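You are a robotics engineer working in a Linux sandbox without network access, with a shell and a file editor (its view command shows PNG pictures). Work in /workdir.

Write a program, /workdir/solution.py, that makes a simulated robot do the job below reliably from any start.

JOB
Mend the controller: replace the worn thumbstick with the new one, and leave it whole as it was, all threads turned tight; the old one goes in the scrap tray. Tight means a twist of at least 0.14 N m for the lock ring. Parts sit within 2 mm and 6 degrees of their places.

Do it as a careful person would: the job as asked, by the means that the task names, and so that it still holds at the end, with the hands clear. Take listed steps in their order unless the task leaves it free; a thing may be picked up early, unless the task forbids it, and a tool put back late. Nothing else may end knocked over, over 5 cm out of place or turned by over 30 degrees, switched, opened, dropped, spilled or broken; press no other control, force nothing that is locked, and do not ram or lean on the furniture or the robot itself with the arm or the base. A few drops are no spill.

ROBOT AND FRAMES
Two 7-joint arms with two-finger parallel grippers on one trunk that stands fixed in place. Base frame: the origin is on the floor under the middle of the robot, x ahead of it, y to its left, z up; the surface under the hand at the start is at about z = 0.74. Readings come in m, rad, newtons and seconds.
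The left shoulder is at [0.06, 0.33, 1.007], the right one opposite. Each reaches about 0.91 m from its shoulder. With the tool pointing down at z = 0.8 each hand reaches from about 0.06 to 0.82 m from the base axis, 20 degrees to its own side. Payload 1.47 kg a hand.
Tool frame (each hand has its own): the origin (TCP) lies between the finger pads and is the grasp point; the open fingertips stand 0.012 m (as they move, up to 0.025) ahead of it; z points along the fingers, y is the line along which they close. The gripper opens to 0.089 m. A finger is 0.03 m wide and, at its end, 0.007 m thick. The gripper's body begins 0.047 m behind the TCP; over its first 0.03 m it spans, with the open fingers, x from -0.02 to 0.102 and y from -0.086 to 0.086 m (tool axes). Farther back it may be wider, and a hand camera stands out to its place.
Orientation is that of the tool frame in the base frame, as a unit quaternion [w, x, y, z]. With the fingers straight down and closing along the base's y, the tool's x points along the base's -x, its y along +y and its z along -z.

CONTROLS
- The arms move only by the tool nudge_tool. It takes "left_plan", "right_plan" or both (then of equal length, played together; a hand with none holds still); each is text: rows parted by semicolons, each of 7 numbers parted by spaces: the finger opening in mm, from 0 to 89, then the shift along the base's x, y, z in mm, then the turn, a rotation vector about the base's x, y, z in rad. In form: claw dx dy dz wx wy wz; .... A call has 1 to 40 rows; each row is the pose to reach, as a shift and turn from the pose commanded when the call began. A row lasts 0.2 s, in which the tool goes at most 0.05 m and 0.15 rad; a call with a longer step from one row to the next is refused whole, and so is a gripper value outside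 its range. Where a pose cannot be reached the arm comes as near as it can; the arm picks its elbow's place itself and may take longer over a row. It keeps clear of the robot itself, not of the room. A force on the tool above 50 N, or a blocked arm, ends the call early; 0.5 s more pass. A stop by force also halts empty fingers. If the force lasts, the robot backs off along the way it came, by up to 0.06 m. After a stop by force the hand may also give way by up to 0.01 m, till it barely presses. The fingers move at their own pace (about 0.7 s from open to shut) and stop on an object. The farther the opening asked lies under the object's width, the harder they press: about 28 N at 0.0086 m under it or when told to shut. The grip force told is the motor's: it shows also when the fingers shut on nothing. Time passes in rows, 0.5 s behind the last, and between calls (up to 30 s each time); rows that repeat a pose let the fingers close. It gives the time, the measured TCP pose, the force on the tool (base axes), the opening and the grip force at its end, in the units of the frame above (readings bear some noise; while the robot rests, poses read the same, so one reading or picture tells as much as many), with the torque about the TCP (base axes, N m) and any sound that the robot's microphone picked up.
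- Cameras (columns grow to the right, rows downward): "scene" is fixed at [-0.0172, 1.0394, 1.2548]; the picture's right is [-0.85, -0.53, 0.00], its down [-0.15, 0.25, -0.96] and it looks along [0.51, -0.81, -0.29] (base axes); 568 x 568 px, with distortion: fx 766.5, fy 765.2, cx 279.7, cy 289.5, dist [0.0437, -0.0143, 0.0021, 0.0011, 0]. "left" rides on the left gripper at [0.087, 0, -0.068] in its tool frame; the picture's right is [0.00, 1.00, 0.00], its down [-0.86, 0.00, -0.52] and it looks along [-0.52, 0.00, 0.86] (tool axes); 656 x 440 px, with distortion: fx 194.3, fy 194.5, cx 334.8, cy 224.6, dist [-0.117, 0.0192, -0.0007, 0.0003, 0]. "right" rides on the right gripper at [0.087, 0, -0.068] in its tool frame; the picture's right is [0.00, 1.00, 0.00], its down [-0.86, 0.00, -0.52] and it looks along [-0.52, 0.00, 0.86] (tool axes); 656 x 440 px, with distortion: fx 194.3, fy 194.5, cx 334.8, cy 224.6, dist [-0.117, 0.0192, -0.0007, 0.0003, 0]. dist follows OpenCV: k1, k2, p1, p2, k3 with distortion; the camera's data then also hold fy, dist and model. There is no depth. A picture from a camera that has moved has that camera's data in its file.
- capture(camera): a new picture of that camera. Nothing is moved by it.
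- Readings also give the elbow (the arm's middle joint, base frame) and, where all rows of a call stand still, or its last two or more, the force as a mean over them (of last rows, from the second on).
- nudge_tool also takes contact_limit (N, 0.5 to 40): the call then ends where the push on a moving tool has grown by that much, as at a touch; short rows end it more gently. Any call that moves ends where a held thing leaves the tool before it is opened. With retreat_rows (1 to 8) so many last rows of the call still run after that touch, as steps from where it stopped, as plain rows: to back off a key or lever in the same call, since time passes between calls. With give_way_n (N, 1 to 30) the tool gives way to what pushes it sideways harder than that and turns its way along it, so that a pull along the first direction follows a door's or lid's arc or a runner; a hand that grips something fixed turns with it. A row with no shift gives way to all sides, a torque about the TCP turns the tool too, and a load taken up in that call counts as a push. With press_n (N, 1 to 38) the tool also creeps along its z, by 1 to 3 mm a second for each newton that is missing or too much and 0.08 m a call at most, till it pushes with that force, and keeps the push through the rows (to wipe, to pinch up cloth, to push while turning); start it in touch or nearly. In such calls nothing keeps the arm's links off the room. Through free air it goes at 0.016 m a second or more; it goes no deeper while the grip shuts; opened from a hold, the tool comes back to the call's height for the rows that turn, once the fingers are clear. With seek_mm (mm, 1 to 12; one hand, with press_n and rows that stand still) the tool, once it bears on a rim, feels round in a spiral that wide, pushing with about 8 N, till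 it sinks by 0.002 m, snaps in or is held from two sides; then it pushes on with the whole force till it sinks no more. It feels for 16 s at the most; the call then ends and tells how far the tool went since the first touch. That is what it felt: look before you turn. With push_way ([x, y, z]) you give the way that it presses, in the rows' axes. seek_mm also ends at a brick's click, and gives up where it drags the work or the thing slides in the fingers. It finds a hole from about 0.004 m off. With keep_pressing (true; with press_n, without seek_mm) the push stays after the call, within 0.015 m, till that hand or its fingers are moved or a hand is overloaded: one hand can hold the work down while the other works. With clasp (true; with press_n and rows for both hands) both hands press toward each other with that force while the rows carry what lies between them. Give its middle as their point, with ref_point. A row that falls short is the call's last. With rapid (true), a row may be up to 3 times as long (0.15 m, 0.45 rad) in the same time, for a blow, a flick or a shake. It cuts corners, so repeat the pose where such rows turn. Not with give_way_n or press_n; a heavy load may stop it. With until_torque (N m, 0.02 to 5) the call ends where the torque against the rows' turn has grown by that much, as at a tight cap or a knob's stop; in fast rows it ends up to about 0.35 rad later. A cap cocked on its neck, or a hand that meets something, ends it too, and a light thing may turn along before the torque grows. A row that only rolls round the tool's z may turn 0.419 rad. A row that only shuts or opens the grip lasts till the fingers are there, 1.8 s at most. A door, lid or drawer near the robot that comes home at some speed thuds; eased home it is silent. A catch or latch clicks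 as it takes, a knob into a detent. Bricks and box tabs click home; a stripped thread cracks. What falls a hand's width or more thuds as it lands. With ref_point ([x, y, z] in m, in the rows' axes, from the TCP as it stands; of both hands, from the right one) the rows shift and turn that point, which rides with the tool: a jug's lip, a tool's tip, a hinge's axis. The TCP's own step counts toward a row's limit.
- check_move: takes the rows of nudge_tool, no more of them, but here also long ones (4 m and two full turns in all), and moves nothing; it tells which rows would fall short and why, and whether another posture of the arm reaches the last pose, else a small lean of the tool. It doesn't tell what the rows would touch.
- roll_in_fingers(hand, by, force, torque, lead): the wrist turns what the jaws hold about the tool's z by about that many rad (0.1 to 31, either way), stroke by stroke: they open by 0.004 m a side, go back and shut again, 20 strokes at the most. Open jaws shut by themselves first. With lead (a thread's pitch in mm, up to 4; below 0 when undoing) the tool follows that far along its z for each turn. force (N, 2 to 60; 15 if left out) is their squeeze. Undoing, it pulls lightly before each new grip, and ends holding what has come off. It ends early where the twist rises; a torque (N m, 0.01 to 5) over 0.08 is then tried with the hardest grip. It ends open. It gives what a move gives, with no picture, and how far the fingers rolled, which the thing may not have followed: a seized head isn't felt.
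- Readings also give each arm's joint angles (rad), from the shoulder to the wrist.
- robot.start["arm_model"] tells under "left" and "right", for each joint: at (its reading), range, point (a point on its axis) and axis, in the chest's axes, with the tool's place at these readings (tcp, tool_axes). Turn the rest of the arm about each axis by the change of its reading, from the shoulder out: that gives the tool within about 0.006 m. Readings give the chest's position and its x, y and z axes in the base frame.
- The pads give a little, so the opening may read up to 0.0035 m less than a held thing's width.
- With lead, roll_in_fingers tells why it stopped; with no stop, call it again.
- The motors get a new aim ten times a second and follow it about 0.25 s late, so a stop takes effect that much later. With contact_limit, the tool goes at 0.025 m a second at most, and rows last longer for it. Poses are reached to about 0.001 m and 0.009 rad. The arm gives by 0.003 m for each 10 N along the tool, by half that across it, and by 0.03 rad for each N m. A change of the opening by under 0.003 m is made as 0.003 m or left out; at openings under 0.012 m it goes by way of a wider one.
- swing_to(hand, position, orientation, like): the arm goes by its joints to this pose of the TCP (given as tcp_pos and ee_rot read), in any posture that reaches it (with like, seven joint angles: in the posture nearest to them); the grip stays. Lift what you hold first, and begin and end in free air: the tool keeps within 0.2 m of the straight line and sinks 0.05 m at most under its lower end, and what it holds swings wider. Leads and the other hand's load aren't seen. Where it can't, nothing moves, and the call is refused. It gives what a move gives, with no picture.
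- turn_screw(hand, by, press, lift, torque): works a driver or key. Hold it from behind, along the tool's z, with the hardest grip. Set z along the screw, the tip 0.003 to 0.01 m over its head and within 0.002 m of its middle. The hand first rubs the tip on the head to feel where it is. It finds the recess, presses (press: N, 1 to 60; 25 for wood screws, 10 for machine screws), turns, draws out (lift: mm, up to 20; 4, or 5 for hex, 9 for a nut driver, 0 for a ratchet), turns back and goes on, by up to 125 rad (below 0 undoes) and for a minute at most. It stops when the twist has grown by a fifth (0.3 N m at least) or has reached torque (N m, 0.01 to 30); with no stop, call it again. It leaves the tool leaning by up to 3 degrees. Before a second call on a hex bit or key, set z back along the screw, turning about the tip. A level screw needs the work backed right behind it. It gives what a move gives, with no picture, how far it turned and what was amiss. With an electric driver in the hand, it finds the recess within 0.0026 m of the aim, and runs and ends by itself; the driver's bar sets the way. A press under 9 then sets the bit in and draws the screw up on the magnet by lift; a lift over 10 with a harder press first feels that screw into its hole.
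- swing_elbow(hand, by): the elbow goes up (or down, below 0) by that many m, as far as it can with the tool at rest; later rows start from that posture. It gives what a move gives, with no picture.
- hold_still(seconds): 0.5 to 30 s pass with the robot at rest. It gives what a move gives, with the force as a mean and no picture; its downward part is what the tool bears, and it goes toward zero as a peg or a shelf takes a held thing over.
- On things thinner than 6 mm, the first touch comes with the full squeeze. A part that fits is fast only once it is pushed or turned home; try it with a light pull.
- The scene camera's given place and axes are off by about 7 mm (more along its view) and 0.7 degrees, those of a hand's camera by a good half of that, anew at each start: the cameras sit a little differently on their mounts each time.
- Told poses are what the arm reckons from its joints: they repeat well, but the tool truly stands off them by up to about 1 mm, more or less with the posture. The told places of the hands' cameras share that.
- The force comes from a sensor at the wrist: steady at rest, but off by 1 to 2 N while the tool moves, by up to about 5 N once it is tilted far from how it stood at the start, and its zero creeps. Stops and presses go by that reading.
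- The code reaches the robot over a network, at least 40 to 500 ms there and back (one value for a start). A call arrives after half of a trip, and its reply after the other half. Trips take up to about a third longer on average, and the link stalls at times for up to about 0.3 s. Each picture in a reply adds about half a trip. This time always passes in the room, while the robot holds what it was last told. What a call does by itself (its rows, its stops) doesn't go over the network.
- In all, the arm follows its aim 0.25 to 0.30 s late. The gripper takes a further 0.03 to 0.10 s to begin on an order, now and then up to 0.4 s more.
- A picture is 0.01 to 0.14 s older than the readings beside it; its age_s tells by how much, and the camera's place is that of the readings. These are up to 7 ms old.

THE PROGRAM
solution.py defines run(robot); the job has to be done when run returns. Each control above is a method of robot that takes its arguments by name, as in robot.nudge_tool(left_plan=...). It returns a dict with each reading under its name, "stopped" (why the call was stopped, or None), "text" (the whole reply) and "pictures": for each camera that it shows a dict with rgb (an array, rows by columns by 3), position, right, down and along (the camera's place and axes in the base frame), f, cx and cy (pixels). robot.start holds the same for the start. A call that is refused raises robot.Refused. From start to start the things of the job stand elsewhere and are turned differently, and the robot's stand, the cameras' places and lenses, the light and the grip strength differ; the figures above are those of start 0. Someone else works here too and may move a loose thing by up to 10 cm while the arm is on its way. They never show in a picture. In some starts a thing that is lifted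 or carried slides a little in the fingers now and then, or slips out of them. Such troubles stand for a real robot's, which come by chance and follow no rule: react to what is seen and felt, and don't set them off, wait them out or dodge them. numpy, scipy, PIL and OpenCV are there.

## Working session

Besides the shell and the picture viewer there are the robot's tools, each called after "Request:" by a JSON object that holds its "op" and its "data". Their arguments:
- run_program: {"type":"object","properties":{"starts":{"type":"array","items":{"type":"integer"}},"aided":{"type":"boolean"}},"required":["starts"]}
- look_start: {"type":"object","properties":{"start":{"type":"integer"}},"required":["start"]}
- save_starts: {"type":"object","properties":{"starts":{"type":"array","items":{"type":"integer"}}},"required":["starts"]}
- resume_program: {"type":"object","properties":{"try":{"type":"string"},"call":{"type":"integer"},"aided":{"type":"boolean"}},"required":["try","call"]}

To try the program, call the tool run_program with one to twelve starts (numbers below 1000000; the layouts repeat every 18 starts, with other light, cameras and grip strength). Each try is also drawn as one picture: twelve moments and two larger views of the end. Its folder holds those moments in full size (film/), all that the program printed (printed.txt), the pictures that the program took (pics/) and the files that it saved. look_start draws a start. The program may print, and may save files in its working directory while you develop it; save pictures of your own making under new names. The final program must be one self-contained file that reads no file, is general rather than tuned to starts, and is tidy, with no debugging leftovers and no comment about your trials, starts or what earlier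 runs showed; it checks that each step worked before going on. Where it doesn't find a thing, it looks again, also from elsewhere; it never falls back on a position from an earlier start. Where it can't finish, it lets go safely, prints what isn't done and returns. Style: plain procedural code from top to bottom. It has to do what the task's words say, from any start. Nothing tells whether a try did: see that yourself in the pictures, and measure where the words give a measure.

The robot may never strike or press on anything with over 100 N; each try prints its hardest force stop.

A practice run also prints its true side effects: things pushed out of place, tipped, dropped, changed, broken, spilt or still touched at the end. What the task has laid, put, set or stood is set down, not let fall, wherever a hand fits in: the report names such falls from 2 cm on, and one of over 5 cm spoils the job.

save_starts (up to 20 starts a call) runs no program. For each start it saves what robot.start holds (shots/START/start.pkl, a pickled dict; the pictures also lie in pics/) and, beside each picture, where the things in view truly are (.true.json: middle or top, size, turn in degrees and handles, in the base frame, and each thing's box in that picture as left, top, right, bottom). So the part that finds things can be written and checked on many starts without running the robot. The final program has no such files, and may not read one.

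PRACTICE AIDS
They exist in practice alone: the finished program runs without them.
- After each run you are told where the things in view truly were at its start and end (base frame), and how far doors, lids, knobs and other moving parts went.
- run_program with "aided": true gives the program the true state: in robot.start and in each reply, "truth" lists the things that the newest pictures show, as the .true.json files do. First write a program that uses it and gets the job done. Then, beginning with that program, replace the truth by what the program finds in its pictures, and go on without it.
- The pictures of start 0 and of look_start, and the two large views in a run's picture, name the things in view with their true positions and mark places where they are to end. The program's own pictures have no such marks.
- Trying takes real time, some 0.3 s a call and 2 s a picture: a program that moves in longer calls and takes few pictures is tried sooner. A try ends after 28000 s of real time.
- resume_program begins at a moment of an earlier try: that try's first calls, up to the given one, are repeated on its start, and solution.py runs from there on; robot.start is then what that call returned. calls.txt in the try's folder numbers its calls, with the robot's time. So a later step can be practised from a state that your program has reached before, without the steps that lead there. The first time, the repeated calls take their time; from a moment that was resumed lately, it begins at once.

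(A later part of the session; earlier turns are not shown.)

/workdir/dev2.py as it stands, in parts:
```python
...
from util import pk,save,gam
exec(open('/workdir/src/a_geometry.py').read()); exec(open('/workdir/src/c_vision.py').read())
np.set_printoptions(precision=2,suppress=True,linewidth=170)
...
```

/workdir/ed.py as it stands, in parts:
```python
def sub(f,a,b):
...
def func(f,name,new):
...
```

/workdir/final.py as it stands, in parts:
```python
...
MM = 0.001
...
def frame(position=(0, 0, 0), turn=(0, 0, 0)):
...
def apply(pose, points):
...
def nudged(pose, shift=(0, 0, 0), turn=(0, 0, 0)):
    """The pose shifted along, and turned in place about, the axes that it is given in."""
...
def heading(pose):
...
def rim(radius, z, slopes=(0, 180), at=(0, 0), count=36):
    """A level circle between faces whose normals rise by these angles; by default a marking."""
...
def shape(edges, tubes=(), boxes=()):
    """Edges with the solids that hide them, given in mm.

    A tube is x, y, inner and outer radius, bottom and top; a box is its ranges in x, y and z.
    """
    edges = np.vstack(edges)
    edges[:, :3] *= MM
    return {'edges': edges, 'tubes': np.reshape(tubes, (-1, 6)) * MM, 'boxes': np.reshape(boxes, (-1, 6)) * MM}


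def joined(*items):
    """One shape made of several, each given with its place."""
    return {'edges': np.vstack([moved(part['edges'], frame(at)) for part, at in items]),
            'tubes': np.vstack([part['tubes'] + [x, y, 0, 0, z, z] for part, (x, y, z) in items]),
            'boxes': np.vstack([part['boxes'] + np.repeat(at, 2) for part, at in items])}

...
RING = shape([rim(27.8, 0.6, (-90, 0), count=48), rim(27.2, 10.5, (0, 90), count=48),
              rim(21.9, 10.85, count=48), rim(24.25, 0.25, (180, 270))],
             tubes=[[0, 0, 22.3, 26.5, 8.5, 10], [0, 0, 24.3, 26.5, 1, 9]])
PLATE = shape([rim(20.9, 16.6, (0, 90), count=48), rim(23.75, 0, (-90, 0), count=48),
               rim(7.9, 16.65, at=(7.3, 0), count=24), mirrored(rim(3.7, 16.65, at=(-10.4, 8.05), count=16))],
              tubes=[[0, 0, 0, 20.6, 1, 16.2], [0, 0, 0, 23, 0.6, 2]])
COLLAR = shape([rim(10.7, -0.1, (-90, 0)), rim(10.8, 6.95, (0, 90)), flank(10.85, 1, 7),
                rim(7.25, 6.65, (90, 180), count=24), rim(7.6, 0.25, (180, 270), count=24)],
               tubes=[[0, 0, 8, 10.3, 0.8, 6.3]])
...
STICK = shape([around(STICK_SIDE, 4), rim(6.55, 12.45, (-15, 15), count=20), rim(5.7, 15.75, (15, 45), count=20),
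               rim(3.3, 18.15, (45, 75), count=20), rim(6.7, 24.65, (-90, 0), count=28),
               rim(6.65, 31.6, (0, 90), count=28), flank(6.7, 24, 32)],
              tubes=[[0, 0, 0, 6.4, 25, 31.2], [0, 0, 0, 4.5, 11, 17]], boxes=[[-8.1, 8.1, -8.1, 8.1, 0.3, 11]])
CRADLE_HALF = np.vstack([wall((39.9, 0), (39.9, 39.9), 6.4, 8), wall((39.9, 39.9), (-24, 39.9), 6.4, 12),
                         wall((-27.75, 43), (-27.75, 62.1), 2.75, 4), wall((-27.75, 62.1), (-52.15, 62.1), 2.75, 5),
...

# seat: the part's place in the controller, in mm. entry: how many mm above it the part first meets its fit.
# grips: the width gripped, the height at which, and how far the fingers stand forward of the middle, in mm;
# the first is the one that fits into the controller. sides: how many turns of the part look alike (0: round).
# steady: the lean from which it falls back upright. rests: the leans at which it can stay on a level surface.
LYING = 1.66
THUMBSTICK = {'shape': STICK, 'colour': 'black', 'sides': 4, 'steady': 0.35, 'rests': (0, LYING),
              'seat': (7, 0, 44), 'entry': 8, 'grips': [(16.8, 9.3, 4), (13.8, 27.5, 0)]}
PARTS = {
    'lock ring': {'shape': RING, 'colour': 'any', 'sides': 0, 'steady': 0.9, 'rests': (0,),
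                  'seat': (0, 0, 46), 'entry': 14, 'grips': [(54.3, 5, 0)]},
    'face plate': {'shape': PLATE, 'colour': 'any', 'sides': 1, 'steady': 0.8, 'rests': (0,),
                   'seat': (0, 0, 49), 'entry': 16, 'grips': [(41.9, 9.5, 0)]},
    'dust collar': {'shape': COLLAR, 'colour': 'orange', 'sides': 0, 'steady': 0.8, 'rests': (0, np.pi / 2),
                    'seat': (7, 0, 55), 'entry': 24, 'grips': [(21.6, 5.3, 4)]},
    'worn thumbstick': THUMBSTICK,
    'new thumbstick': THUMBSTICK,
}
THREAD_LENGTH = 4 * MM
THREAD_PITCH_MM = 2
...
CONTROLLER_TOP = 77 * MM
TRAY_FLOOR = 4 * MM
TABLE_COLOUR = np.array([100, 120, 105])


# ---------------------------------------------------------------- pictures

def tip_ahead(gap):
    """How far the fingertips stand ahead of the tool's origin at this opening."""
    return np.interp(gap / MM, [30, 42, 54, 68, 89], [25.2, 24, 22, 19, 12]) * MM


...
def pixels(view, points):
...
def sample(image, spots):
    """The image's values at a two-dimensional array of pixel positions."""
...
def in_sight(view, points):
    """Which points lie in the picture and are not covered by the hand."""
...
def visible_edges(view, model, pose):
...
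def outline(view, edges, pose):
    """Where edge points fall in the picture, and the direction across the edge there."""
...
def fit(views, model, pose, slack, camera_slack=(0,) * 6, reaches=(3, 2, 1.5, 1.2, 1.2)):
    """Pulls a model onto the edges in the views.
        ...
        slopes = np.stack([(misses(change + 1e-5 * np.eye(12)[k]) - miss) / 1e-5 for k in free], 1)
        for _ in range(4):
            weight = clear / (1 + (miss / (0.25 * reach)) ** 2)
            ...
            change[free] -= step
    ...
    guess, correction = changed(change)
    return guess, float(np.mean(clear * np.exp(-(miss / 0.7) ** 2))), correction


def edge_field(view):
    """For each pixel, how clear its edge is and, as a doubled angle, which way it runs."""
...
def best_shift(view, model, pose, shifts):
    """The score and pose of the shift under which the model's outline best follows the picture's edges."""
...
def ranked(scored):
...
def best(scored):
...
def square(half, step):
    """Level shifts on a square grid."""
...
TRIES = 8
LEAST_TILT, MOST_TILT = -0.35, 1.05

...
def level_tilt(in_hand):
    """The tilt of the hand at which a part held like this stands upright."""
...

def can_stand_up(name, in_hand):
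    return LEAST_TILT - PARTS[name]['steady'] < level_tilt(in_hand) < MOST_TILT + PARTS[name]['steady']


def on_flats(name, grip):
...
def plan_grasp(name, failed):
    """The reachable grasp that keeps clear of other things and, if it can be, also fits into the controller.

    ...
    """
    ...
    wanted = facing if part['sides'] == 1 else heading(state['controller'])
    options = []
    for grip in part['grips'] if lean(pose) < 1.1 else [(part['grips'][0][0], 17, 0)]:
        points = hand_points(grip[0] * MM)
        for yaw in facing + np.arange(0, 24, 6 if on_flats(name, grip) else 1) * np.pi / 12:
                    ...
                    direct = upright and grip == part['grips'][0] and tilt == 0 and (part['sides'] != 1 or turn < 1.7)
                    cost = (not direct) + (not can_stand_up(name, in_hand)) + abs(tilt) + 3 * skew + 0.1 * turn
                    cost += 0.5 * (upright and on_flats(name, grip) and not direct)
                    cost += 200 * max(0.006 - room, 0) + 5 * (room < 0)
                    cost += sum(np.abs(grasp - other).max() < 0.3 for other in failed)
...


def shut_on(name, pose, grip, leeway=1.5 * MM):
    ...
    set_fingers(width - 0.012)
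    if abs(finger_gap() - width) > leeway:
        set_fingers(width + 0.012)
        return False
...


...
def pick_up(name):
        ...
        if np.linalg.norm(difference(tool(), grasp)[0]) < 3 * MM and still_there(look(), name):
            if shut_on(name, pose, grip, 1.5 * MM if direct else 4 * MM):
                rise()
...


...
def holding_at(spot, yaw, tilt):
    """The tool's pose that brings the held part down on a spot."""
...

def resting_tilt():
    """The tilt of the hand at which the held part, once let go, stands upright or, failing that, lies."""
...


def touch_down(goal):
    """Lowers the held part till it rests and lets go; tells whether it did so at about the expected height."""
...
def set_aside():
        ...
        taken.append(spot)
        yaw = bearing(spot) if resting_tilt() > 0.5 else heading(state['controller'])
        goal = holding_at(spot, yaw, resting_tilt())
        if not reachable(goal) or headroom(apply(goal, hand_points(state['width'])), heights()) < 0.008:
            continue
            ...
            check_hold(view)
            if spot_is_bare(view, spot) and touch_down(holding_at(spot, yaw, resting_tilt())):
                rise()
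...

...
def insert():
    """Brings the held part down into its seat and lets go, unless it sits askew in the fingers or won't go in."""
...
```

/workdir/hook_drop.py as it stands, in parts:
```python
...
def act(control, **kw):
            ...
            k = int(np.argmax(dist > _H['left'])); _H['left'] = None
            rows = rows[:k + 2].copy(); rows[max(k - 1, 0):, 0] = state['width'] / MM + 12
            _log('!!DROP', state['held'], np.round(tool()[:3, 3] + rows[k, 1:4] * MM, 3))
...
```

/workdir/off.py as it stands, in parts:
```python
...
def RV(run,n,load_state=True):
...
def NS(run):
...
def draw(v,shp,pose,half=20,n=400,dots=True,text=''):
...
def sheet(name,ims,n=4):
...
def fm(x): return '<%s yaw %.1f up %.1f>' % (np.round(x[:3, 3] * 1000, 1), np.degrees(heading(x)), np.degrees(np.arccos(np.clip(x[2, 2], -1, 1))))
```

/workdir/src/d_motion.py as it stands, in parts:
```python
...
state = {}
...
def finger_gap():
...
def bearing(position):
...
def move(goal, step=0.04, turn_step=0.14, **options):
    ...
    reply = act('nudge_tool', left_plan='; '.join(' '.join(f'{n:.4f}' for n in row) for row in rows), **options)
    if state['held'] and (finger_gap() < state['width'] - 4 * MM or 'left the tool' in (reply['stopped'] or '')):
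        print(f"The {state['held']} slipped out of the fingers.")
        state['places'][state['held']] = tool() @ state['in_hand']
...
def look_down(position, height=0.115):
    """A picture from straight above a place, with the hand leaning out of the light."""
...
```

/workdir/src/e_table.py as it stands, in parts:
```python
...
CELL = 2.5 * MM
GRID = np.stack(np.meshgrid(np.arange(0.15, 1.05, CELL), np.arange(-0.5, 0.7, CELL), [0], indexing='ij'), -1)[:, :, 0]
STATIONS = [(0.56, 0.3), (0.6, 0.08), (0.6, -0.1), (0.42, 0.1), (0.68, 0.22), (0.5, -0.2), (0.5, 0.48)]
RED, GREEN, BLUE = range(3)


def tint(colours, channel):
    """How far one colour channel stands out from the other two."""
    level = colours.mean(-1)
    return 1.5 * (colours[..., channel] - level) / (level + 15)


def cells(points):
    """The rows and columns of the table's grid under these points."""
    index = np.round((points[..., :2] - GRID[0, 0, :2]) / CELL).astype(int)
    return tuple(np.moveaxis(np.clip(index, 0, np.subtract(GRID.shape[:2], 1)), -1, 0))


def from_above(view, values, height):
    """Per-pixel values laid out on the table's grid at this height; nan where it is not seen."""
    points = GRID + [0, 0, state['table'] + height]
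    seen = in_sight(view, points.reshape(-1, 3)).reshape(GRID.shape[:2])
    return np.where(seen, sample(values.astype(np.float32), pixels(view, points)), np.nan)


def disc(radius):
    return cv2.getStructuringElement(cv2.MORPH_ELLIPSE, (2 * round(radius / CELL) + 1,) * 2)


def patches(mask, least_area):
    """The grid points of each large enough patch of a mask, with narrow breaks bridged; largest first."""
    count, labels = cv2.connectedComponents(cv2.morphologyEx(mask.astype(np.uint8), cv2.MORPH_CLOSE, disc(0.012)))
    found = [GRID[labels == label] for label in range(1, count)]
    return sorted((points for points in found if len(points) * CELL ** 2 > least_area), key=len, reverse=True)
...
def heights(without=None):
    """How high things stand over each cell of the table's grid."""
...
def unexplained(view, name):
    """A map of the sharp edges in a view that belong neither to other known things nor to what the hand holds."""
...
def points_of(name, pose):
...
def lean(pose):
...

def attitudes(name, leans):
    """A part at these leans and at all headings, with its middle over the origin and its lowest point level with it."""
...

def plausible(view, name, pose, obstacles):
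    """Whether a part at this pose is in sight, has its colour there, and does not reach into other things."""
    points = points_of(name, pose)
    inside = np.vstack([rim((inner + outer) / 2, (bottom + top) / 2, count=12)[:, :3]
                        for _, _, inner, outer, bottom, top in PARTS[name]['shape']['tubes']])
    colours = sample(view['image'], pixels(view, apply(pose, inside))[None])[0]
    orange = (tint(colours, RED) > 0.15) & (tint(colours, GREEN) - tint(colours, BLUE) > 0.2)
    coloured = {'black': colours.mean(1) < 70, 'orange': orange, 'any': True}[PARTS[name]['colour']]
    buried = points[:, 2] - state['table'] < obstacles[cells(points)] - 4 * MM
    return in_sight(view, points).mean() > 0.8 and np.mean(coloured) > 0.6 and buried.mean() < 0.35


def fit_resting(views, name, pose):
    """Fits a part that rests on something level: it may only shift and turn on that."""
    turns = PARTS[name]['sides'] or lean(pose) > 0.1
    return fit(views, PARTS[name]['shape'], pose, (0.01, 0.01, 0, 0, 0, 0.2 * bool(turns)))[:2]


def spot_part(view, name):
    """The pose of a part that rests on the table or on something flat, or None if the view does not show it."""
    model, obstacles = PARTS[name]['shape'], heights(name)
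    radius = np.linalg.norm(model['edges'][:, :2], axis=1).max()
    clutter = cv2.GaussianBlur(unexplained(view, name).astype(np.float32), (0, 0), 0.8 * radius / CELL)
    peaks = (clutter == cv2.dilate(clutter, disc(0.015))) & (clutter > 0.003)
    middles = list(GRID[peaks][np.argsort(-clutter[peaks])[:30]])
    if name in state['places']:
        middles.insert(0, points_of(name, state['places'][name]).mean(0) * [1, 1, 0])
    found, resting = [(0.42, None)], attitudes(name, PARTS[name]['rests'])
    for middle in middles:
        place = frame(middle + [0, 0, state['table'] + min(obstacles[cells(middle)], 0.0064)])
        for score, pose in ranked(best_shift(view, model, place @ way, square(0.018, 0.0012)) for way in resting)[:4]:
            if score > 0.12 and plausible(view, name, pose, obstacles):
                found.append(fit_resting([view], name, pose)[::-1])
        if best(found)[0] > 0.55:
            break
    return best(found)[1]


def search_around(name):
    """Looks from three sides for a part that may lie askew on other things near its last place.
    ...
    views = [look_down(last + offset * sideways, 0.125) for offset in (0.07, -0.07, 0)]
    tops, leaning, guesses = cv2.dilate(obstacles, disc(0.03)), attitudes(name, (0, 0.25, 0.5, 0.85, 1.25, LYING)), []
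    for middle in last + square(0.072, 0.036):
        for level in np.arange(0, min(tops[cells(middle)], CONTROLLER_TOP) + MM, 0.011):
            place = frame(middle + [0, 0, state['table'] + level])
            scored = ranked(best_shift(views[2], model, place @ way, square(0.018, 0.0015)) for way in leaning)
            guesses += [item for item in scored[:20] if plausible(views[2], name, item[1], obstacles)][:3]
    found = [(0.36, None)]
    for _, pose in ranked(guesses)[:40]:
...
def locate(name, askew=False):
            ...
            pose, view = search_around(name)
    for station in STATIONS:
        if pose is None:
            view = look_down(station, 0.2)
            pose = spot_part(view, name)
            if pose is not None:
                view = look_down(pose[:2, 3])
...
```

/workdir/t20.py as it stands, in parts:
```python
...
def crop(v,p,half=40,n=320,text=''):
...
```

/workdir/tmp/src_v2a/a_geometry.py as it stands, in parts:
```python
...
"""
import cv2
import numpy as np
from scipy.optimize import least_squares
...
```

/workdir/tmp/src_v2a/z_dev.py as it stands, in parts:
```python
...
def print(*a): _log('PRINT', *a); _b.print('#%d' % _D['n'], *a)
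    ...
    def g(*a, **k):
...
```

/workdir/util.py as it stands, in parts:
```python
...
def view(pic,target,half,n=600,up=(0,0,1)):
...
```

```bash
cd /workdir && python - <<'E'
from ed import *
s=open('src/b_parts.py').read()
i=s.index('# seat: the part'); j=s.index('THREAD_LENGTH')
s=s[:i]+'''# seat: the part's place in the controller, in mm. entry: how many mm above it the part first meets its fit.
# grips: the width gripped, the height at which, and how far the fingers stand forward of the middle, in mm;
# the first is the one that fits into the controller. sides: how many turns of the part look alike (0: round).
# rests: the leans at which it can stay on a level surface, each with how far from that it may be let go.
THUMBSTICK = {'shape': STICK, 'sides': 4, 'rests': {0: 0.35, 1.66: 0.5},
              'seat': (7, 0, 44), 'entry': 8, 'grips': [(16.8, 9.3, 4), (13.8, 27.5, 0)]}
PARTS = {
    'lock ring': {'shape': RING, 'colour': 'any', 'sides': 0, 'rests': {0: 0.9, np.pi / 2: 0.08, np.pi: 0.9},
                  'seat': (0, 0, 46), 'entry': 14, 'grips': [(54.3, 5, 0)]},
    'face plate': {'shape': PLATE, 'colour': 'any', 'sides': 1, 'rests': {0: 0.8, 1.75: 0.1, np.pi: 0.8},
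                   'seat': (0, 0, 49), 'entry': 16, 'grips': [(41.9, 9.5, 0)]},
    'dust collar': {'shape': COLLAR, 'colour': 'orange', 'sides': 0, 'rests': {0: 0.8, np.pi / 2: 0.1},
                    'seat': (7, 0, 55), 'entry': 24, 'grips': [(21.6, 5.3, 4)]},
    'worn thumbstick': dict(THUMBSTICK, colour='brown'),
    'new thumbstick': dict(THUMBSTICK, colour='black'),
}
'''+s[j:]
open('src/b_parts.py','w').write(s)

sub('d_motion.py',"""    if state['held'] and (finger_gap() < state['width'] - 4 * MM or 'left the tool' in (reply['stopped'] or '')):
""","""    if state['held'] and finger_gap() < state['opening'] + 2 * MM:
""")

func('e_table.py','attitudes','''
def attitudes(name, angle):
    """A part at one lean and all headings, with its middle over the origin and its lowest point level with that."""
    period = 2 * np.pi if np.sin(angle) > 0.01 else 2 * np.pi / (PARTS[name]['sides'] or 24)
    poses = [frame(turn=(0, 0, yaw)) @ frame(turn=(0, angle, 0)) for yaw in np.arange(0, period - 0.1, np.pi / 12)]
    corners = [(points_of(name, pose).min(0), points_of(name, pose).max(0)) for pose in poses]
    return [nudged(pose, [*-(low + high)[:2] / 2, -low[2]]) for pose, (low, high) in zip(poses, corners)]
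''')
sub('e_table.py',"""    orange = (tint(colours, RED) > 0.15) & (tint(colours, GREEN) - tint(colours, BLUE) > 0.2)
    coloured = {'black': colours.mean(1) < 70, 'orange': orange, 'any': True}[PARTS[name]['colour']]
""","""    red, green, blue = (tint(colours, channel) for channel in (RED, GREEN, BLUE))
    coloured = {'any': True, 'black': colours.mean(1) < 70, 'brown': (red > 0) & (colours.mean(1) > 25),
                'orange': (red > 0.15) & (green - blue > 0.2)}[PARTS[name]['colour']]
""")
sub('e_table.py',"""    turns = PARTS[name]['sides'] or lean(pose) > 0.1
""","""    turns = PARTS[name]['sides'] or np.sin(lean(pose)) > 0.1
""")
sub('e_table.py',"""    found, resting = [(0.42, None)], attitudes(name, PARTS[name]['rests'])
""","""    found, resting = [(0.42, None)], {angle: attitudes(name, angle) for angle in PARTS[name]['rests']}
""")
sub('e_table.py',"""        for score, pose in ranked(best_shift(view, model, place @ way, square(0.018, 0.0012)) for way in resting)[:4]:
            if score > 0.12 and plausible(view, name, pose, obstacles):
                found.append(fit_resting([view], name, pose)[::-1])
""","""        for angle, ways in resting.items():
            for score, pose in ranked(best_shift(view, model, place @ way, square(0.018, 0.0012)) for way in ways)[:3]:
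                if score > 0.12 and plausible(view, name, pose, obstacles):
                    pose, quality = fit_resting([view], name, pose)
                    found.append((quality - 0.06 * (angle > 0), pose))
""")
sub('e_table.py',"""    tops, leaning, guesses = cv2.dilate(obstacles, disc(0.03)), attitudes(name, (0, 0.25, 0.5, 0.85, 1.25, LYING)), []
""","""    leaning = [way for angle in np.arange(0, max(PARTS[name]['rests']) + 0.1, np.pi / 10) for way in attitudes(name, angle)]
    tops, guesses = cv2.dilate(obstacles, disc(0.03)), []
""")

sub('f_job.py',"LEAST_TILT, MOST_TILT = -0.35, 1.05","LEAST_TILT, MOST_TILT = -0.35, 1.25")
func('f_job.py','can_stand_up','''
def best_rest(name, in_hand):
    """The least lean at which a part held like this can be set down, and the tilt of the hand for that."""
    upright = level_tilt(in_hand)
    for angle, leeway in PARTS[name]['rests'].items():
        wanted = upright - np.sign(upright) * angle
        if LEAST_TILT - leeway < wanted < MOST_TILT + leeway:
            break
    return angle, np.clip(wanted, LEAST_TILT, MOST_TILT)
''')
func('f_job.py','resting_tilt','')
sub('f_job.py',"""    options = []
    for grip in part['grips'] if lean(pose) < 1.1 else [(part['grips'][0][0], 17, 0)]:
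""","""    lying_grips = [(part['grips'][0][0], height, 0) for height in (17, 10, 3)]
    options = []
    for rank, grip in enumerate(lying_grips if np.sin(lean(pose)) > 0.9 else part['grips']):
""")
sub('f_job.py',"""                    cost = (not direct) + (not can_stand_up(name, in_hand)) + abs(tilt) + 3 * skew + 0.1 * turn
                    cost += 0.5 * (upright and on_flats(name, grip) and not direct)
""","""                    cost = (not direct) + best_rest(name, in_hand)[0] + abs(tilt) + 3 * skew + 0.1 * turn
                    cost += 0.2 * rank + 0.7 * (upright and on_flats(name, grip) and not direct)
""")
sub('f_job.py',"""    if abs(finger_gap() - width) > leeway:
""","""    if not -2 * MM < finger_gap() - width < leeway:
""")
sub('f_job.py',"1.5 * MM if direct else 4 * MM","1.5 * MM if direct else 7 * MM")
sub('f_job.py',"""        yaw = bearing(spot) if resting_tilt() > 0.5 else heading(state['controller'])
        goal = holding_at(spot, yaw, resting_tilt())
""","""        tilt = best_rest(name, state['in_hand'])[1]
        yaw = bearing(spot) if tilt > 0.5 else heading(state['controller'])
        goal = holding_at(spot, yaw, tilt)
""")
sub('f_job.py',"touch_down(holding_at(spot, yaw, resting_tilt()))","touch_down(holding_at(spot, yaw, best_rest(name, state['in_hand'])[1]))")
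E
sed -i 's/rows = rows\[:k + 2\].copy();/rows = np.vstack([rows[:k + 2], rows[:k + 2][-1:]]);/' hook_drop.py
./build.sh dev hook_drop.py; awk 'length>120' final.py
cat > t23.py <<'E'
from off import *
for run,name,n0 in [('017_start128','worn thumbstick',129),('017_start132','worn thumbstick',94),('017_start130','dust collar',81),('017_start127','lock ring',50),('017_start134','lock ring',262),('016_start126','dust collar',140)]:
    for n,st,T in [x for x in NS(run) if x[0]>n0][:5]:
        v=RV(run,n); t=time.time(); p=spot_part(v,name)
        s='%s %d %s T %s %s %.1fs'%(run,n,p is not None and (fm(p),(points_of(name,p).mean(0)*1000).round(),round(fit_resting([v],name,p)[1],2)),T[name]['centre'],T[name]['tilt'],time.time()-t)
        if p is not None:
            state['places'][name]=p; g=plan_grasp(name,[]); s+=' %s %s %s'%(fm(g[0]),g[1],np.round(best_rest(name,np.linalg.inv(g[0])@p),2))
        print(s)
E
python t23.py
```

```text
1304 solution.py
    leaning = [way for angle in np.arange(0, max(PARTS[name]['rests']) + 0.1, np.pi / 10) for way in attitudes(name, angle)]
017_start128 131 ('<[631.8  28.9 749.3] yaw -16.1 up 95.1>', array([615.,  34., 748.]), 0.52) T [0.615, 0.033, 0.748] 95 1.6s <[629.   29.7 770.3] yaw -16.1 up 180.0> (16.8, 3, 0) [1.66 0.  ]
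017_start128 133 ('<[631.7  29.  749.3] yaw -16.8 up 95.1>', array([615.,  34., 748.]), 0.52) T [0.615, 0.033, 0.748] 95 1.6s <[628.9  29.9 770.3] yaw -16.8 up 180.0> (16.8, 3, 0) [1.66 0.  ]
017_start128 135 False T [0.615, 0.033, 0.748] 95 2.3s
017_start128 137 False T [0.615, 0.033, 0.748] 95 1.6s
017_start128 139 False T [0.615, 0.033, 0.748] 95 2.4s
017_start132 96 False T [0.711, -0.026, 0.748] 95 1.9s
017_start132 98 False T [0.711, -0.026, 0.748] 95 2.4s
017_start132 100 False T [0.711, -0.026, 0.748] 95 1.8s
017_start132 102 False T [0.711, -0.026, 0.748] 95 2.0s
017_start132 104 False T [0.711, -0.026, 0.748] 95 2.5s
017_start130 85 ('<[604.6  41.  751.4] yaw -8.4 up 90.0>', array([608.,  40., 751.]), 0.54) T [0.608, 0.041, 0.751] 90 1.4s <[621.5  38.5 772.6] yaw -8.4 up 180.0> (21.6, 17, 0) [0.   1.25]
017_start130 89 ('<[611.6  37.7 751.4] yaw 170.1 up 90.0>', array([608.,  38., 751.]), 0.68) T [0.607, 0.039, 0.75] 90 0.3s <[579.8  43.3 769.8] yaw -9.9 up 134.2> (21.6, 17, 0) [ 0.   -0.35]
017_start130 92 ('<[603.3  39.  751.4] yaw -10.7 up 90.0>', array([607.,  38., 751.]), 0.52) T [0.607, 0.039, 0.75] 90 1.3s <[620.   35.9 772.6] yaw -10.7 up 180.0> (21.6, 17, 0) [0.   1.25]
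017_start130 96 ('<[611.2  37.5 751.4] yaw 171.3 up 90.0>', array([608.,  38., 751.]), 0.63) T [0.607, 0.039, 0.75] 90 0.3s <[579.4  42.4 769.8] yaw -8.7 up 134.2> (21.6, 17, 0) [ 0.   -0.35]
017_start130 100 ('<[603.4  39.3 751.4] yaw -10.9 up 90.0>', array([607.,  39., 751.]), 0.53) T [0.607, 0.039, 0.75] 90 1.3s <[620.1  36.1 772.6] yaw -10.9 up 180.0> (21.6, 17, 0) [0.   1.25]
017_start127 53 ('<[632.3 331.  751.8] yaw 180.0 up 180.0>', array([632., 331., 746.]), 0.67) T [0.632, 0.33, 0.746] 180 0.4s <[638.5 331.  767.6] yaw 0.0 up 159.9> (54.3, 5, 0) [1.57 1.22]
017_start127 58 ('<[632.8 331.3 751.8] yaw 180.0 up 180.0>', array([633., 331., 746.]), 0.71) T [0.632, 0.33, 0.746] 180 0.4s <[639.  331.3 767.6] yaw 0.0 up 159.9> (54.3, 5, 0) [1.57 1.22]
017_start127 61 ('<[632.3 331.4 751.8] yaw 180.0 up 180.0>', array([632., 331., 746.]), 0.87) T [0.632, 0.33, 0.746] 180 0.3s <[638.5 331.4 767.6] yaw 0.0 up 159.9> (54.3, 5, 0) [1.57 1.22]
017_start127 63 ('<[632.4 331.7 751.8] yaw 180.0 up 180.0>', array([632., 332., 746.]), 0.75) T [0.632, 0.33, 0.746] 180 0.4s <[638.6 331.7 767.6] yaw 0.0 up 159.9> (54.3, 5, 0) [1.57 1.22]
017_start127 65 ('<[632.6 331.2 751.8] yaw 180.0 up 180.0>', array([633., 331., 746.]), 0.69) T [0.632, 0.33, 0.746] 180 0.4s <[638.7 331.2 767.6] yaw 0.0 up 159.9> (54.3, 5, 0) [1.57 1.22]
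017_start134 263 ('<[626.  182.1 750.4] yaw 180.0 up 180.0>', array([626., 182., 744.]), 0.58) T [0.626, 0.182, 0.746] 180 1.1s <[632.1 182.1 766.2] yaw 0.0 up 159.9> (54.3, 5, 0) [1.57 1.22]
017_start134 265 False T [0.626, 0.182, 0.746] 180 1.1s
017_start134 268 ('<[624.  182.2 750.4] yaw 180.0 up 180.0>', array([624., 182., 744.]), 0.69) T [0.626, 0.182, 0.746] 180 0.4s <[630.2 182.2 766.2] yaw 0.0 up 159.9> (54.3, 5, 0) [1.57 1.22]
017_start134 274 False T [0.626, 0.182, 0.746] 180 0.8s
017_start134 276 False T [0.626, 0.182, 0.746] 180 0.7s
016_start126 142 False T [0.246, 0.049, 0.7] 92 0.9s
016_start126 144 False T [0.246, 0.049, 0.7] 92 0.8s
016_start126 146 False T [0.246, 0.049, 0.7] 92 0.9s
016_start126 148 False T [0.246, 0.049, 0.7] 92 0.8s
016_start126 152 False T [0.246, 0.049, 0.7] 92 0.8s
```

```bash
cd /workdir && cat > t24.py <<'E'
from off import *
ims=[]
for run,name,ns in [('017_start128','worn thumbstick',(135,137)),('017_start132','worn thumbstick',(96,98,100,102)),('017_start134','lock ring',(265,274))]:
    for n in ns:
        v=RV(run,n); T=v['truth'][name]; c=np.array(T['centre']); ang=1.66 if 'stick' in name else np.pi
        place=frame(c*[1,1,0]+[0,0,state['table']])
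        s,p=best(best_shift(v,PARTS[name]['shape'],place@w,square(0.004,0.0012)) for w in attitudes(name,ang))
        ob=heights(name); pts=points_of(name,p); p2,q=fit_resting([v],name,p)
        inside = np.vstack([rim((inner + outer) / 2, (bottom + top) / 2, count=12)[:, :3] for _, _, inner, outer, bottom, top in PARTS[name]['shape']['tubes']])
        col=sample(v['image'],pixels(v,apply(p,inside))[None])[0]
        print(run,n,'s %.2f q %.2f'%(s,q),plausible(v,name,p,ob),'sight',in_sight(v,pts).mean(),'buried',(pts[:,2]-state['table']<ob[cells(pts)]-4*MM).mean(),'red',np.percentile(tint(col,RED),[20,50,80]),state['table'])
        ims.append(draw(v,PARTS[name]['shape'],p2,n=320))
sheet('a',ims)
E
python t24.py
```

```text
017_start128 135 s 0.37 q 0.47 True sight 1.0 buried 0.0 red [0.03 0.04 0.04] 0.7399
017_start128 137 s 0.35 q 0.52 True sight 1.0 buried 0.0 red [0.02 0.03 0.03] 0.7399
017_start132 96 s 0.24 q 0.35 True sight 1.0 buried 0.0 red [0.03 0.05 0.06] 0.7396
017_start132 98 s 0.27 q 0.36 False sight 1.0 buried 0.0 red [-0.41 -0.07  0.05] 0.7396
017_start132 100 s 0.23 q 0.33 True sight 1.0 buried 0.0 red [0.04 0.05 0.07] 0.7396
017_start132 102 s 0.21 q 0.28 True sight 1.0 buried 0.0 red [-0.02  0.03  0.07] 0.7396
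017_start134 265 s 0.58 q 0.63 False sight 0.6833333333333333 buried 0.0 red [-0.03 -0.02  0.  ] 0.7395
017_start134 274 s 0.58 q 0.56 False sight 0.8 buried 0.0 red [-0.06 -0.03 -0.01] 0.7395
```

View /workdir/tmp/a.png

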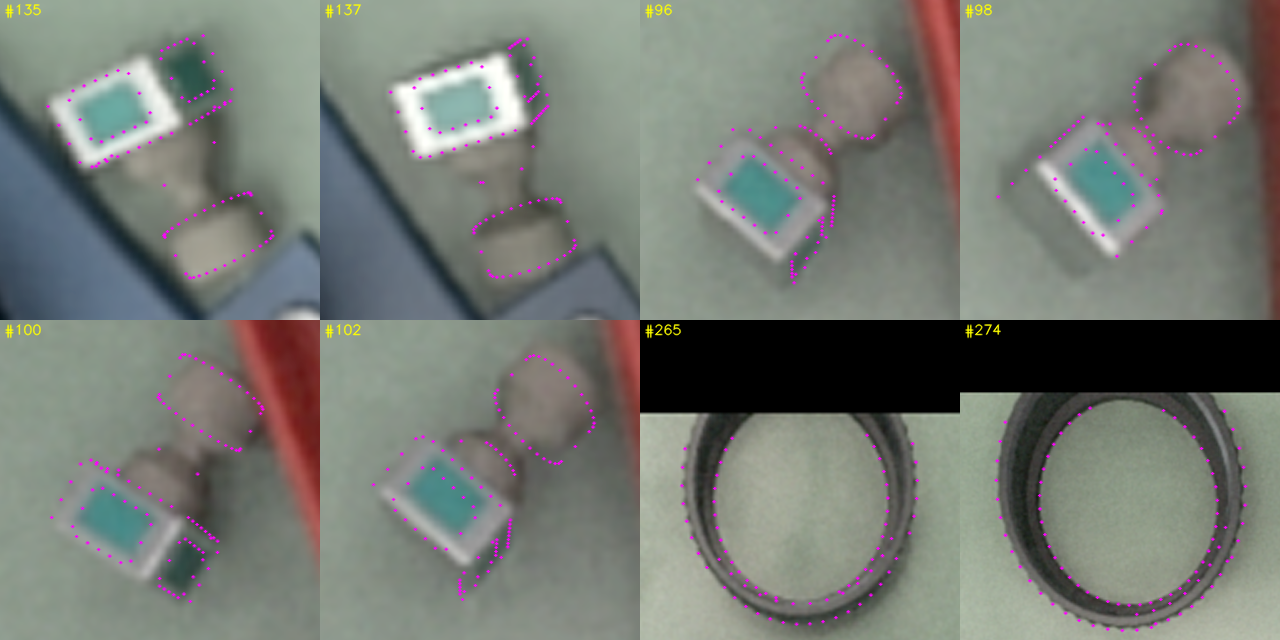

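```bash
cd /workdir && cat > t25.py <<'E'
from off import *
ims=[];cand=[]
for run in sorted(glob.glob('runs/01[67]*')):
    for n,st,T in NS(run):
        t=T.get('worn thumbstick')
        if not t or st['held']=='worn thumbstick': continue
        if t['tilt']>60 or t['tilt']==0 and (t['centre'][2]<0.77):
            v=RV(run,n); c=np.array(t['centre']); d=np.linalg.norm(v['camera'][:3,3]-c)
            if in_sight(v,c+square(0.01,0.01)).all(): cand.append((d,run,n,t))
from t20 import crop
for d,run,n,t in sorted(cand,key=lambda x:x[0])[:12]:
    v=RV(run,n); ims.append(crop(v,t['centre'],half=int(4.6/d))); print(run,n,round(d,3),t.get('size'))
sheet('a',ims)
E
python t25.py
```

```text
runs/017_start134 251 0.103 [0.017, 0.017, 0.033]
runs/017_start134 246 0.116 [0.017, 0.017, 0.033]
runs/016_start126 216 0.12 [0.017, 0.017, 0.033]
runs/017_start134 165 0.121 [0.017, 0.017, 0.033]
runs/016_start126 167 0.122 [0.017, 0.017, 0.033]
runs/016_start126 152 0.127 [0.017, 0.017, 0.033]
runs/016_start126 182 0.134 [0.017, 0.017, 0.033]
runs/016_start126 190 0.139 [0.017, 0.017, 0.033]
runs/016_start126 201 0.141 [0.017, 0.017, 0.033]
runs/017_start134 162 0.145 [0.017, 0.017, 0.033]
runs/017_start133 228 0.157 [0.017, 0.017, 0.033]
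runs/017_start133 215 0.166 [0.017, 0.017, 0.033]
```

View /workdir/tmp/a.png

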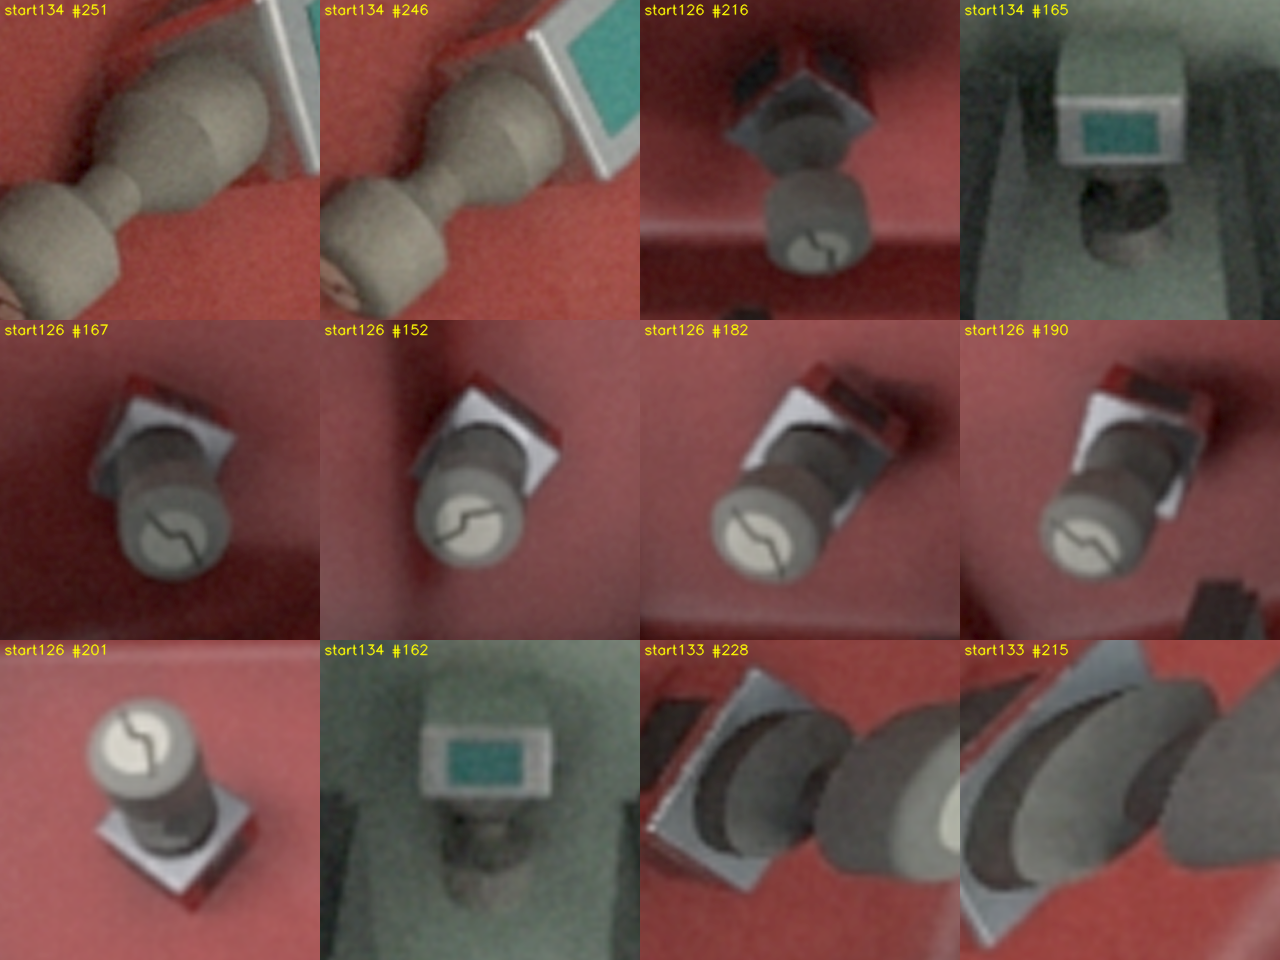

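```bash
cd /workdir && python - <<'E'
from ed import *
sub('a_geometry.py',"""    return {'edges': edges, 'tubes': np.reshape(tubes, (-1, 6)) * MM, 'boxes': np.reshape(boxes, (-1, 6)) * MM}
""","""    return {'edges': edges, 'tubes': np.reshape(tubes, (-1, 6)) * MM, 'boxes': np.reshape(boxes, (-1, 6)) * MM}


def core(model):
    \"\"\"Points inside a shape's tubes.\"\"\"
    return np.vstack([rim((inner + outer) / 2, (bottom + top) / 2, at=(x, y), count=12)[:, :3]
                      for x, y, inner, outer, bottom, top in model['tubes']])
""")
sub('b_parts.py',"""# rests: the leans""","""# faint: how clear its outline is at best, where that is less than usual.
# rests: the leans""") if 0 else None
sub('b_parts.py',"""CRADLE_HALF =""","""WORN_STICK = dict(STICK, clarity=0.7)
CRADLE_HALF =""")
sub('b_parts.py',"THUMBSTICK = {'shape': STICK, 'sides': 4,","THUMBSTICK = {'sides': 4,")
sub('b_parts.py',"dict(THUMBSTICK, colour='brown')","dict(THUMBSTICK, shape=WORN_STICK, colour='brown')")
sub('b_parts.py',"dict(THUMBSTICK, colour='black')","dict(THUMBSTICK, shape=STICK, colour='black')")
sub('c_vision.py',"float(np.mean(clear * np.exp(-(miss / 0.7) ** 2))), correction","float(np.mean(clear * np.exp(-(miss / 0.7) ** 2))) / model.get('clarity', 1), correction")
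func('c_vision.py','best_shift','''
def tint(colours, channel):
    """How far one colour channel stands out from the other two."""
    level = colours.mean(-1)
    return 1.5 * (colours[..., channel] - level) / (level + 15)


def colour_share(view, points, colour):
    """For each row of points, the share that shows this colour."""
    colours = sample(view['image'], pixels(view, points))
    level, red, green, blue = colours.mean(-1), *(tint(colours, channel) for channel in (RED, GREEN, BLUE))
    return {'any': level >= 0, 'black': level < 70, 'brown': (level > 25) & (red > 0) & (red < 0.3),
            'orange': (red > 0.15) & (green - blue > 0.2)}[colour].mean(1)


def best_shift(view, model, pose, shifts, colour=None):
    """The score and pose of the shift under which the model best follows the picture's edges and, if given, colour."""
    edges = visible_edges(view, model, pose)
    if len(edges) < 20:
        return 0.0, pose
    x, y = outline(view, edges, pose)[1].T
    field = sample(edge_field(view), pixels(view, apply(pose, edges[:, :3]) + shifts[:, None]))
    scores = (field[..., 0] * (x * x - y * y) + field[..., 1] * 2 * x * y).sum(1) / (len(edges) + 10)
    if colour:
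        scores *= colour_share(view, apply(pose, core(model)) + shifts[:, None], colour)
    return scores.max(), nudged(pose, shifts[np.argmax(scores)])
''')
sub('c_vision.py',"""# ---------------------------------------------------------------- pictures

""","""# ---------------------------------------------------------------- pictures

RED, GREEN, BLUE = range(3)


""")
func('e_table.py','tint','')
sub('e_table.py',"RED, GREEN, BLUE = range(3)\n","")
func('e_table.py','plausible','''
def plausible(view, name, pose, obstacles):
    """Whether a part at this pose is in sight, has its colour there, and does not reach into other things."""
    part, points = PARTS[name], points_of(name, pose)
    coloured = colour_share(view, apply(pose, core(part['shape']))[None], part['colour'])[0]
    buried = points[:, 2] - state['table'] < obstacles[cells(points)] - 4 * MM
    return in_sight(view, points).mean() > 0.8 and coloured > 0.6 and buried.mean() < 0.35


def guesses_near(view, name, place, ways, obstacles):
    """The three likeliest poses, with their scores, of a part that lies in one of these ways near a place."""
    part = PARTS[name]
    scored = ranked(best_shift(view, part['shape'], nudged(way, place), square(0.018, 0.0012), part['colour'])
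                    for way in ways)
    return [(score, pose) for score, pose in scored[:20] if score > 0.12 and plausible(view, name, pose, obstacles)][:3]
''')
func('e_table.py','spot_part','''
def spot_part(view, name):
    """The pose of a part that rests on the table or on something flat, or None if the view does not show it."""
    obstacles = heights(name)
    radius = np.linalg.norm(PARTS[name]['shape']['edges'][:, :2], axis=1).max()
    clutter = cv2.GaussianBlur(unexplained(view, name).astype(np.float32), (0, 0), 0.8 * radius / CELL)
    peaks = (clutter == cv2.dilate(clutter, disc(0.015))) & (clutter > 0.003)
    middles = list(GRID[peaks][np.argsort(-clutter[peaks])[:30]])
    if name in state['places']:
        middles.insert(0, points_of(name, state['places'][name]).mean(0) * [1, 1, 0])
    found = [(0.42, None)]
    for middle in middles:
        place = middle + [0, 0, state['table'] + min(obstacles[cells(middle)], CRADLE_FLOOR)]
        for angle in PARTS[name]['rests']:
            for _, guess in guesses_near(view, name, place, attitudes(name, angle), obstacles):
                pose, quality = fit_resting([view], name, guess)
                found.append((quality - 0.06 * (angle > 0), pose))
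        if best(found)[0] > 0.55:
            break
    return best(found)[1]
''')
sub('e_table.py',"""    leaning = [way for angle in np.arange(0, max(PARTS[name]['rests']) + 0.1, np.pi / 10) for way in attitudes(name, angle)]
""","""    leans = np.arange(0, max(PARTS[name]['rests']) + 0.1, np.pi / 10)
    ways = [way for angle in leans for way in attitudes(name, angle)]
""")
sub('e_table.py',"""            place = frame(middle + [0, 0, state['table'] + level])
            scored = ranked(best_shift(views[2], model, place @ way, square(0.018, 0.0015)) for way in leaning)
            guesses += [item for item in scored[:20] if plausible(views[2], name, item[1], obstacles)][:3]
""","""            guesses += guesses_near(views[2], name, middle + [0, 0, state['table'] + level], ways, obstacles)
""")
sub('b_parts.py',"TRAY_FLOOR = 4 * MM\n","CRADLE_FLOOR = 6.4 * MM\nTRAY_FLOOR = 4 * MM\n")
E
./build.sh dev hook_drop.py; awk 'length>120' final.py; python t23.py | cut -c1-200 | head -15
```

```text
1325 solution.py
017_start128 131 ('<[631.8  28.9 749.3] yaw -16.1 up 95.1>', array([615.,  34., 748.]), 0.74) T [0.615, 0.033, 0.748] 95 1.2s <[629.   29.7 770.3] yaw -16.1 up 180.0> (16.8, 3, 0) [1.66 0.  ]
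017_start128 133 ('<[631.7  28.9 749.3] yaw -17.0 up 95.1>', array([615.,  34., 748.]), 0.74) T [0.615, 0.033, 0.748] 95 1.1s <[628.9  29.8 770.3] yaw -17.0 up 180.0> (16.8, 3, 0) [1.66 0.  ]
017_start128 135 ('<[631.1  28.6 749.3] yaw -17.7 up 95.1>', array([614.,  34., 748.]), 0.67) T [0.615, 0.033, 0.748] 95 1.3s <[628.3  29.5 770.3] yaw -17.7 up 180.0> (16.8, 3, 0) [1.66 0.  ]
017_start128 137 ('<[631.4  29.2 749.3] yaw -16.4 up 95.1>', array([615.,  34., 748.]), 0.75) T [0.615, 0.033, 0.748] 95 1.2s <[628.6  30.  770.3] yaw -16.4 up 180.0> (16.8, 3, 0) [1.66 0.  ]
017_start128 139 False T [0.615, 0.033, 0.748] 95 3.6s
017_start132 96 ('<[704.6 -11.4 749. ] yaw 114.9 up 95.1>', array([712., -27., 747.]), 0.49) T [0.711, -0.026, 0.748] 95 2.7s <[704.1 -10.3 769.5] yaw -65.1 up 168.5> (16.8, 3, 0) [1.66 0.2 ]
017_start132 98 ('<[703.5 -11.5 749. ] yaw 115.0 up 95.1>', array([711., -27., 747.]), 0.52) T [0.711, -0.026, 0.748] 95 3.4s <[703.  -10.4 769.5] yaw -65.0 up 168.5> (16.8, 3, 0) [1.66 0.2 ]
017_start132 100 ('<[705. -11. 749.] yaw 110.0 up 95.1>', array([711., -28., 747.]), 0.49) T [0.711, -0.026, 0.748] 95 2.5s <[704.6  -9.9 769.5] yaw -70.0 up 168.5> (16.8, 3, 0) [1.66 0.2 ]
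017_start132 102 ('<[708.  -10.4 749. ] yaw 105.4 up 95.1>', array([713., -27., 747.]), 0.49) T [0.711, -0.026, 0.748] 95 2.9s <[707.7  -9.2 769.5] yaw -74.6 up 168.5> (16.8, 3, 0) [1.66 0.2 ]
017_start132 104 False T [0.711, -0.026, 0.748] 95 3.6s
017_start130 85 ('<[604.6  41.  751.4] yaw -8.4 up 90.0>', array([608.,  40., 751.]), 0.54) T [0.608, 0.041, 0.751] 90 1.8s <[621.5  38.5 772.6] yaw -8.4 up 180.0> (21.6, 17, 0) [0.   1.25]
017_start130 89 ('<[611.6  37.7 751.4] yaw 170.1 up 90.0>', array([608.,  38., 751.]), 0.68) T [0.607, 0.039, 0.75] 90 0.3s <[579.8  43.3 769.8] yaw -9.9 up 134.2> (21.6, 17, 0) [ 0.   -0.35]
017_start130 92 ('<[603.3  39.  751.4] yaw -10.7 up 90.0>', array([607.,  38., 751.]), 0.52) T [0.607, 0.039, 0.75] 90 1.9s <[620.   35.9 772.6] yaw -10.7 up 180.0> (21.6, 17, 0) [0.   1.25]
017_start130 96 ('<[611.2  37.5 751.4] yaw 171.3 up 90.0>', array([608.,  38., 751.]), 0.63) T [0.607, 0.039, 0.75] 90 0.3s <[579.4  42.4 769.8] yaw -8.7 up 134.2> (21.6, 17, 0) [ 0.   -0.35]
017_start130 100 ('<[603.4  39.3 751.4] yaw -10.9 up 90.0>', array([607.,  39., 751.]), 0.53) T [0.607, 0.039, 0.75] 90 1.8s <[620.1  36.1 772.6] yaw -10.9 up 180.0> (21.6, 17, 0) [0.   1.25]
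```

```bash
cd /workdir && python - <<'E'
from ed import *
sub('e_table.py',"""    for station in STATIONS:
        if pose is None:
            view = look_down(station, 0.2)
            pose = spot_part(view, name)
""","""    for height, station in itertools.product((0.2, 0.12), STATIONS):
        if pose is None:
            pose = spot_part(look_down(station, height), name, 0.33)
""")
sub('e_table.py',"def spot_part(view, name):","def spot_part(view, name, least_quality=0.42):")
sub('e_table.py',"    found = [(0.42, None)]\n","    found = [(least_quality, None)]\n")
sub('a_geometry.py',"import cv2\n","import itertools\n\nimport cv2\n")
E
./build.sh dev hook_drop.py
```

```text
1326 solution.py
```

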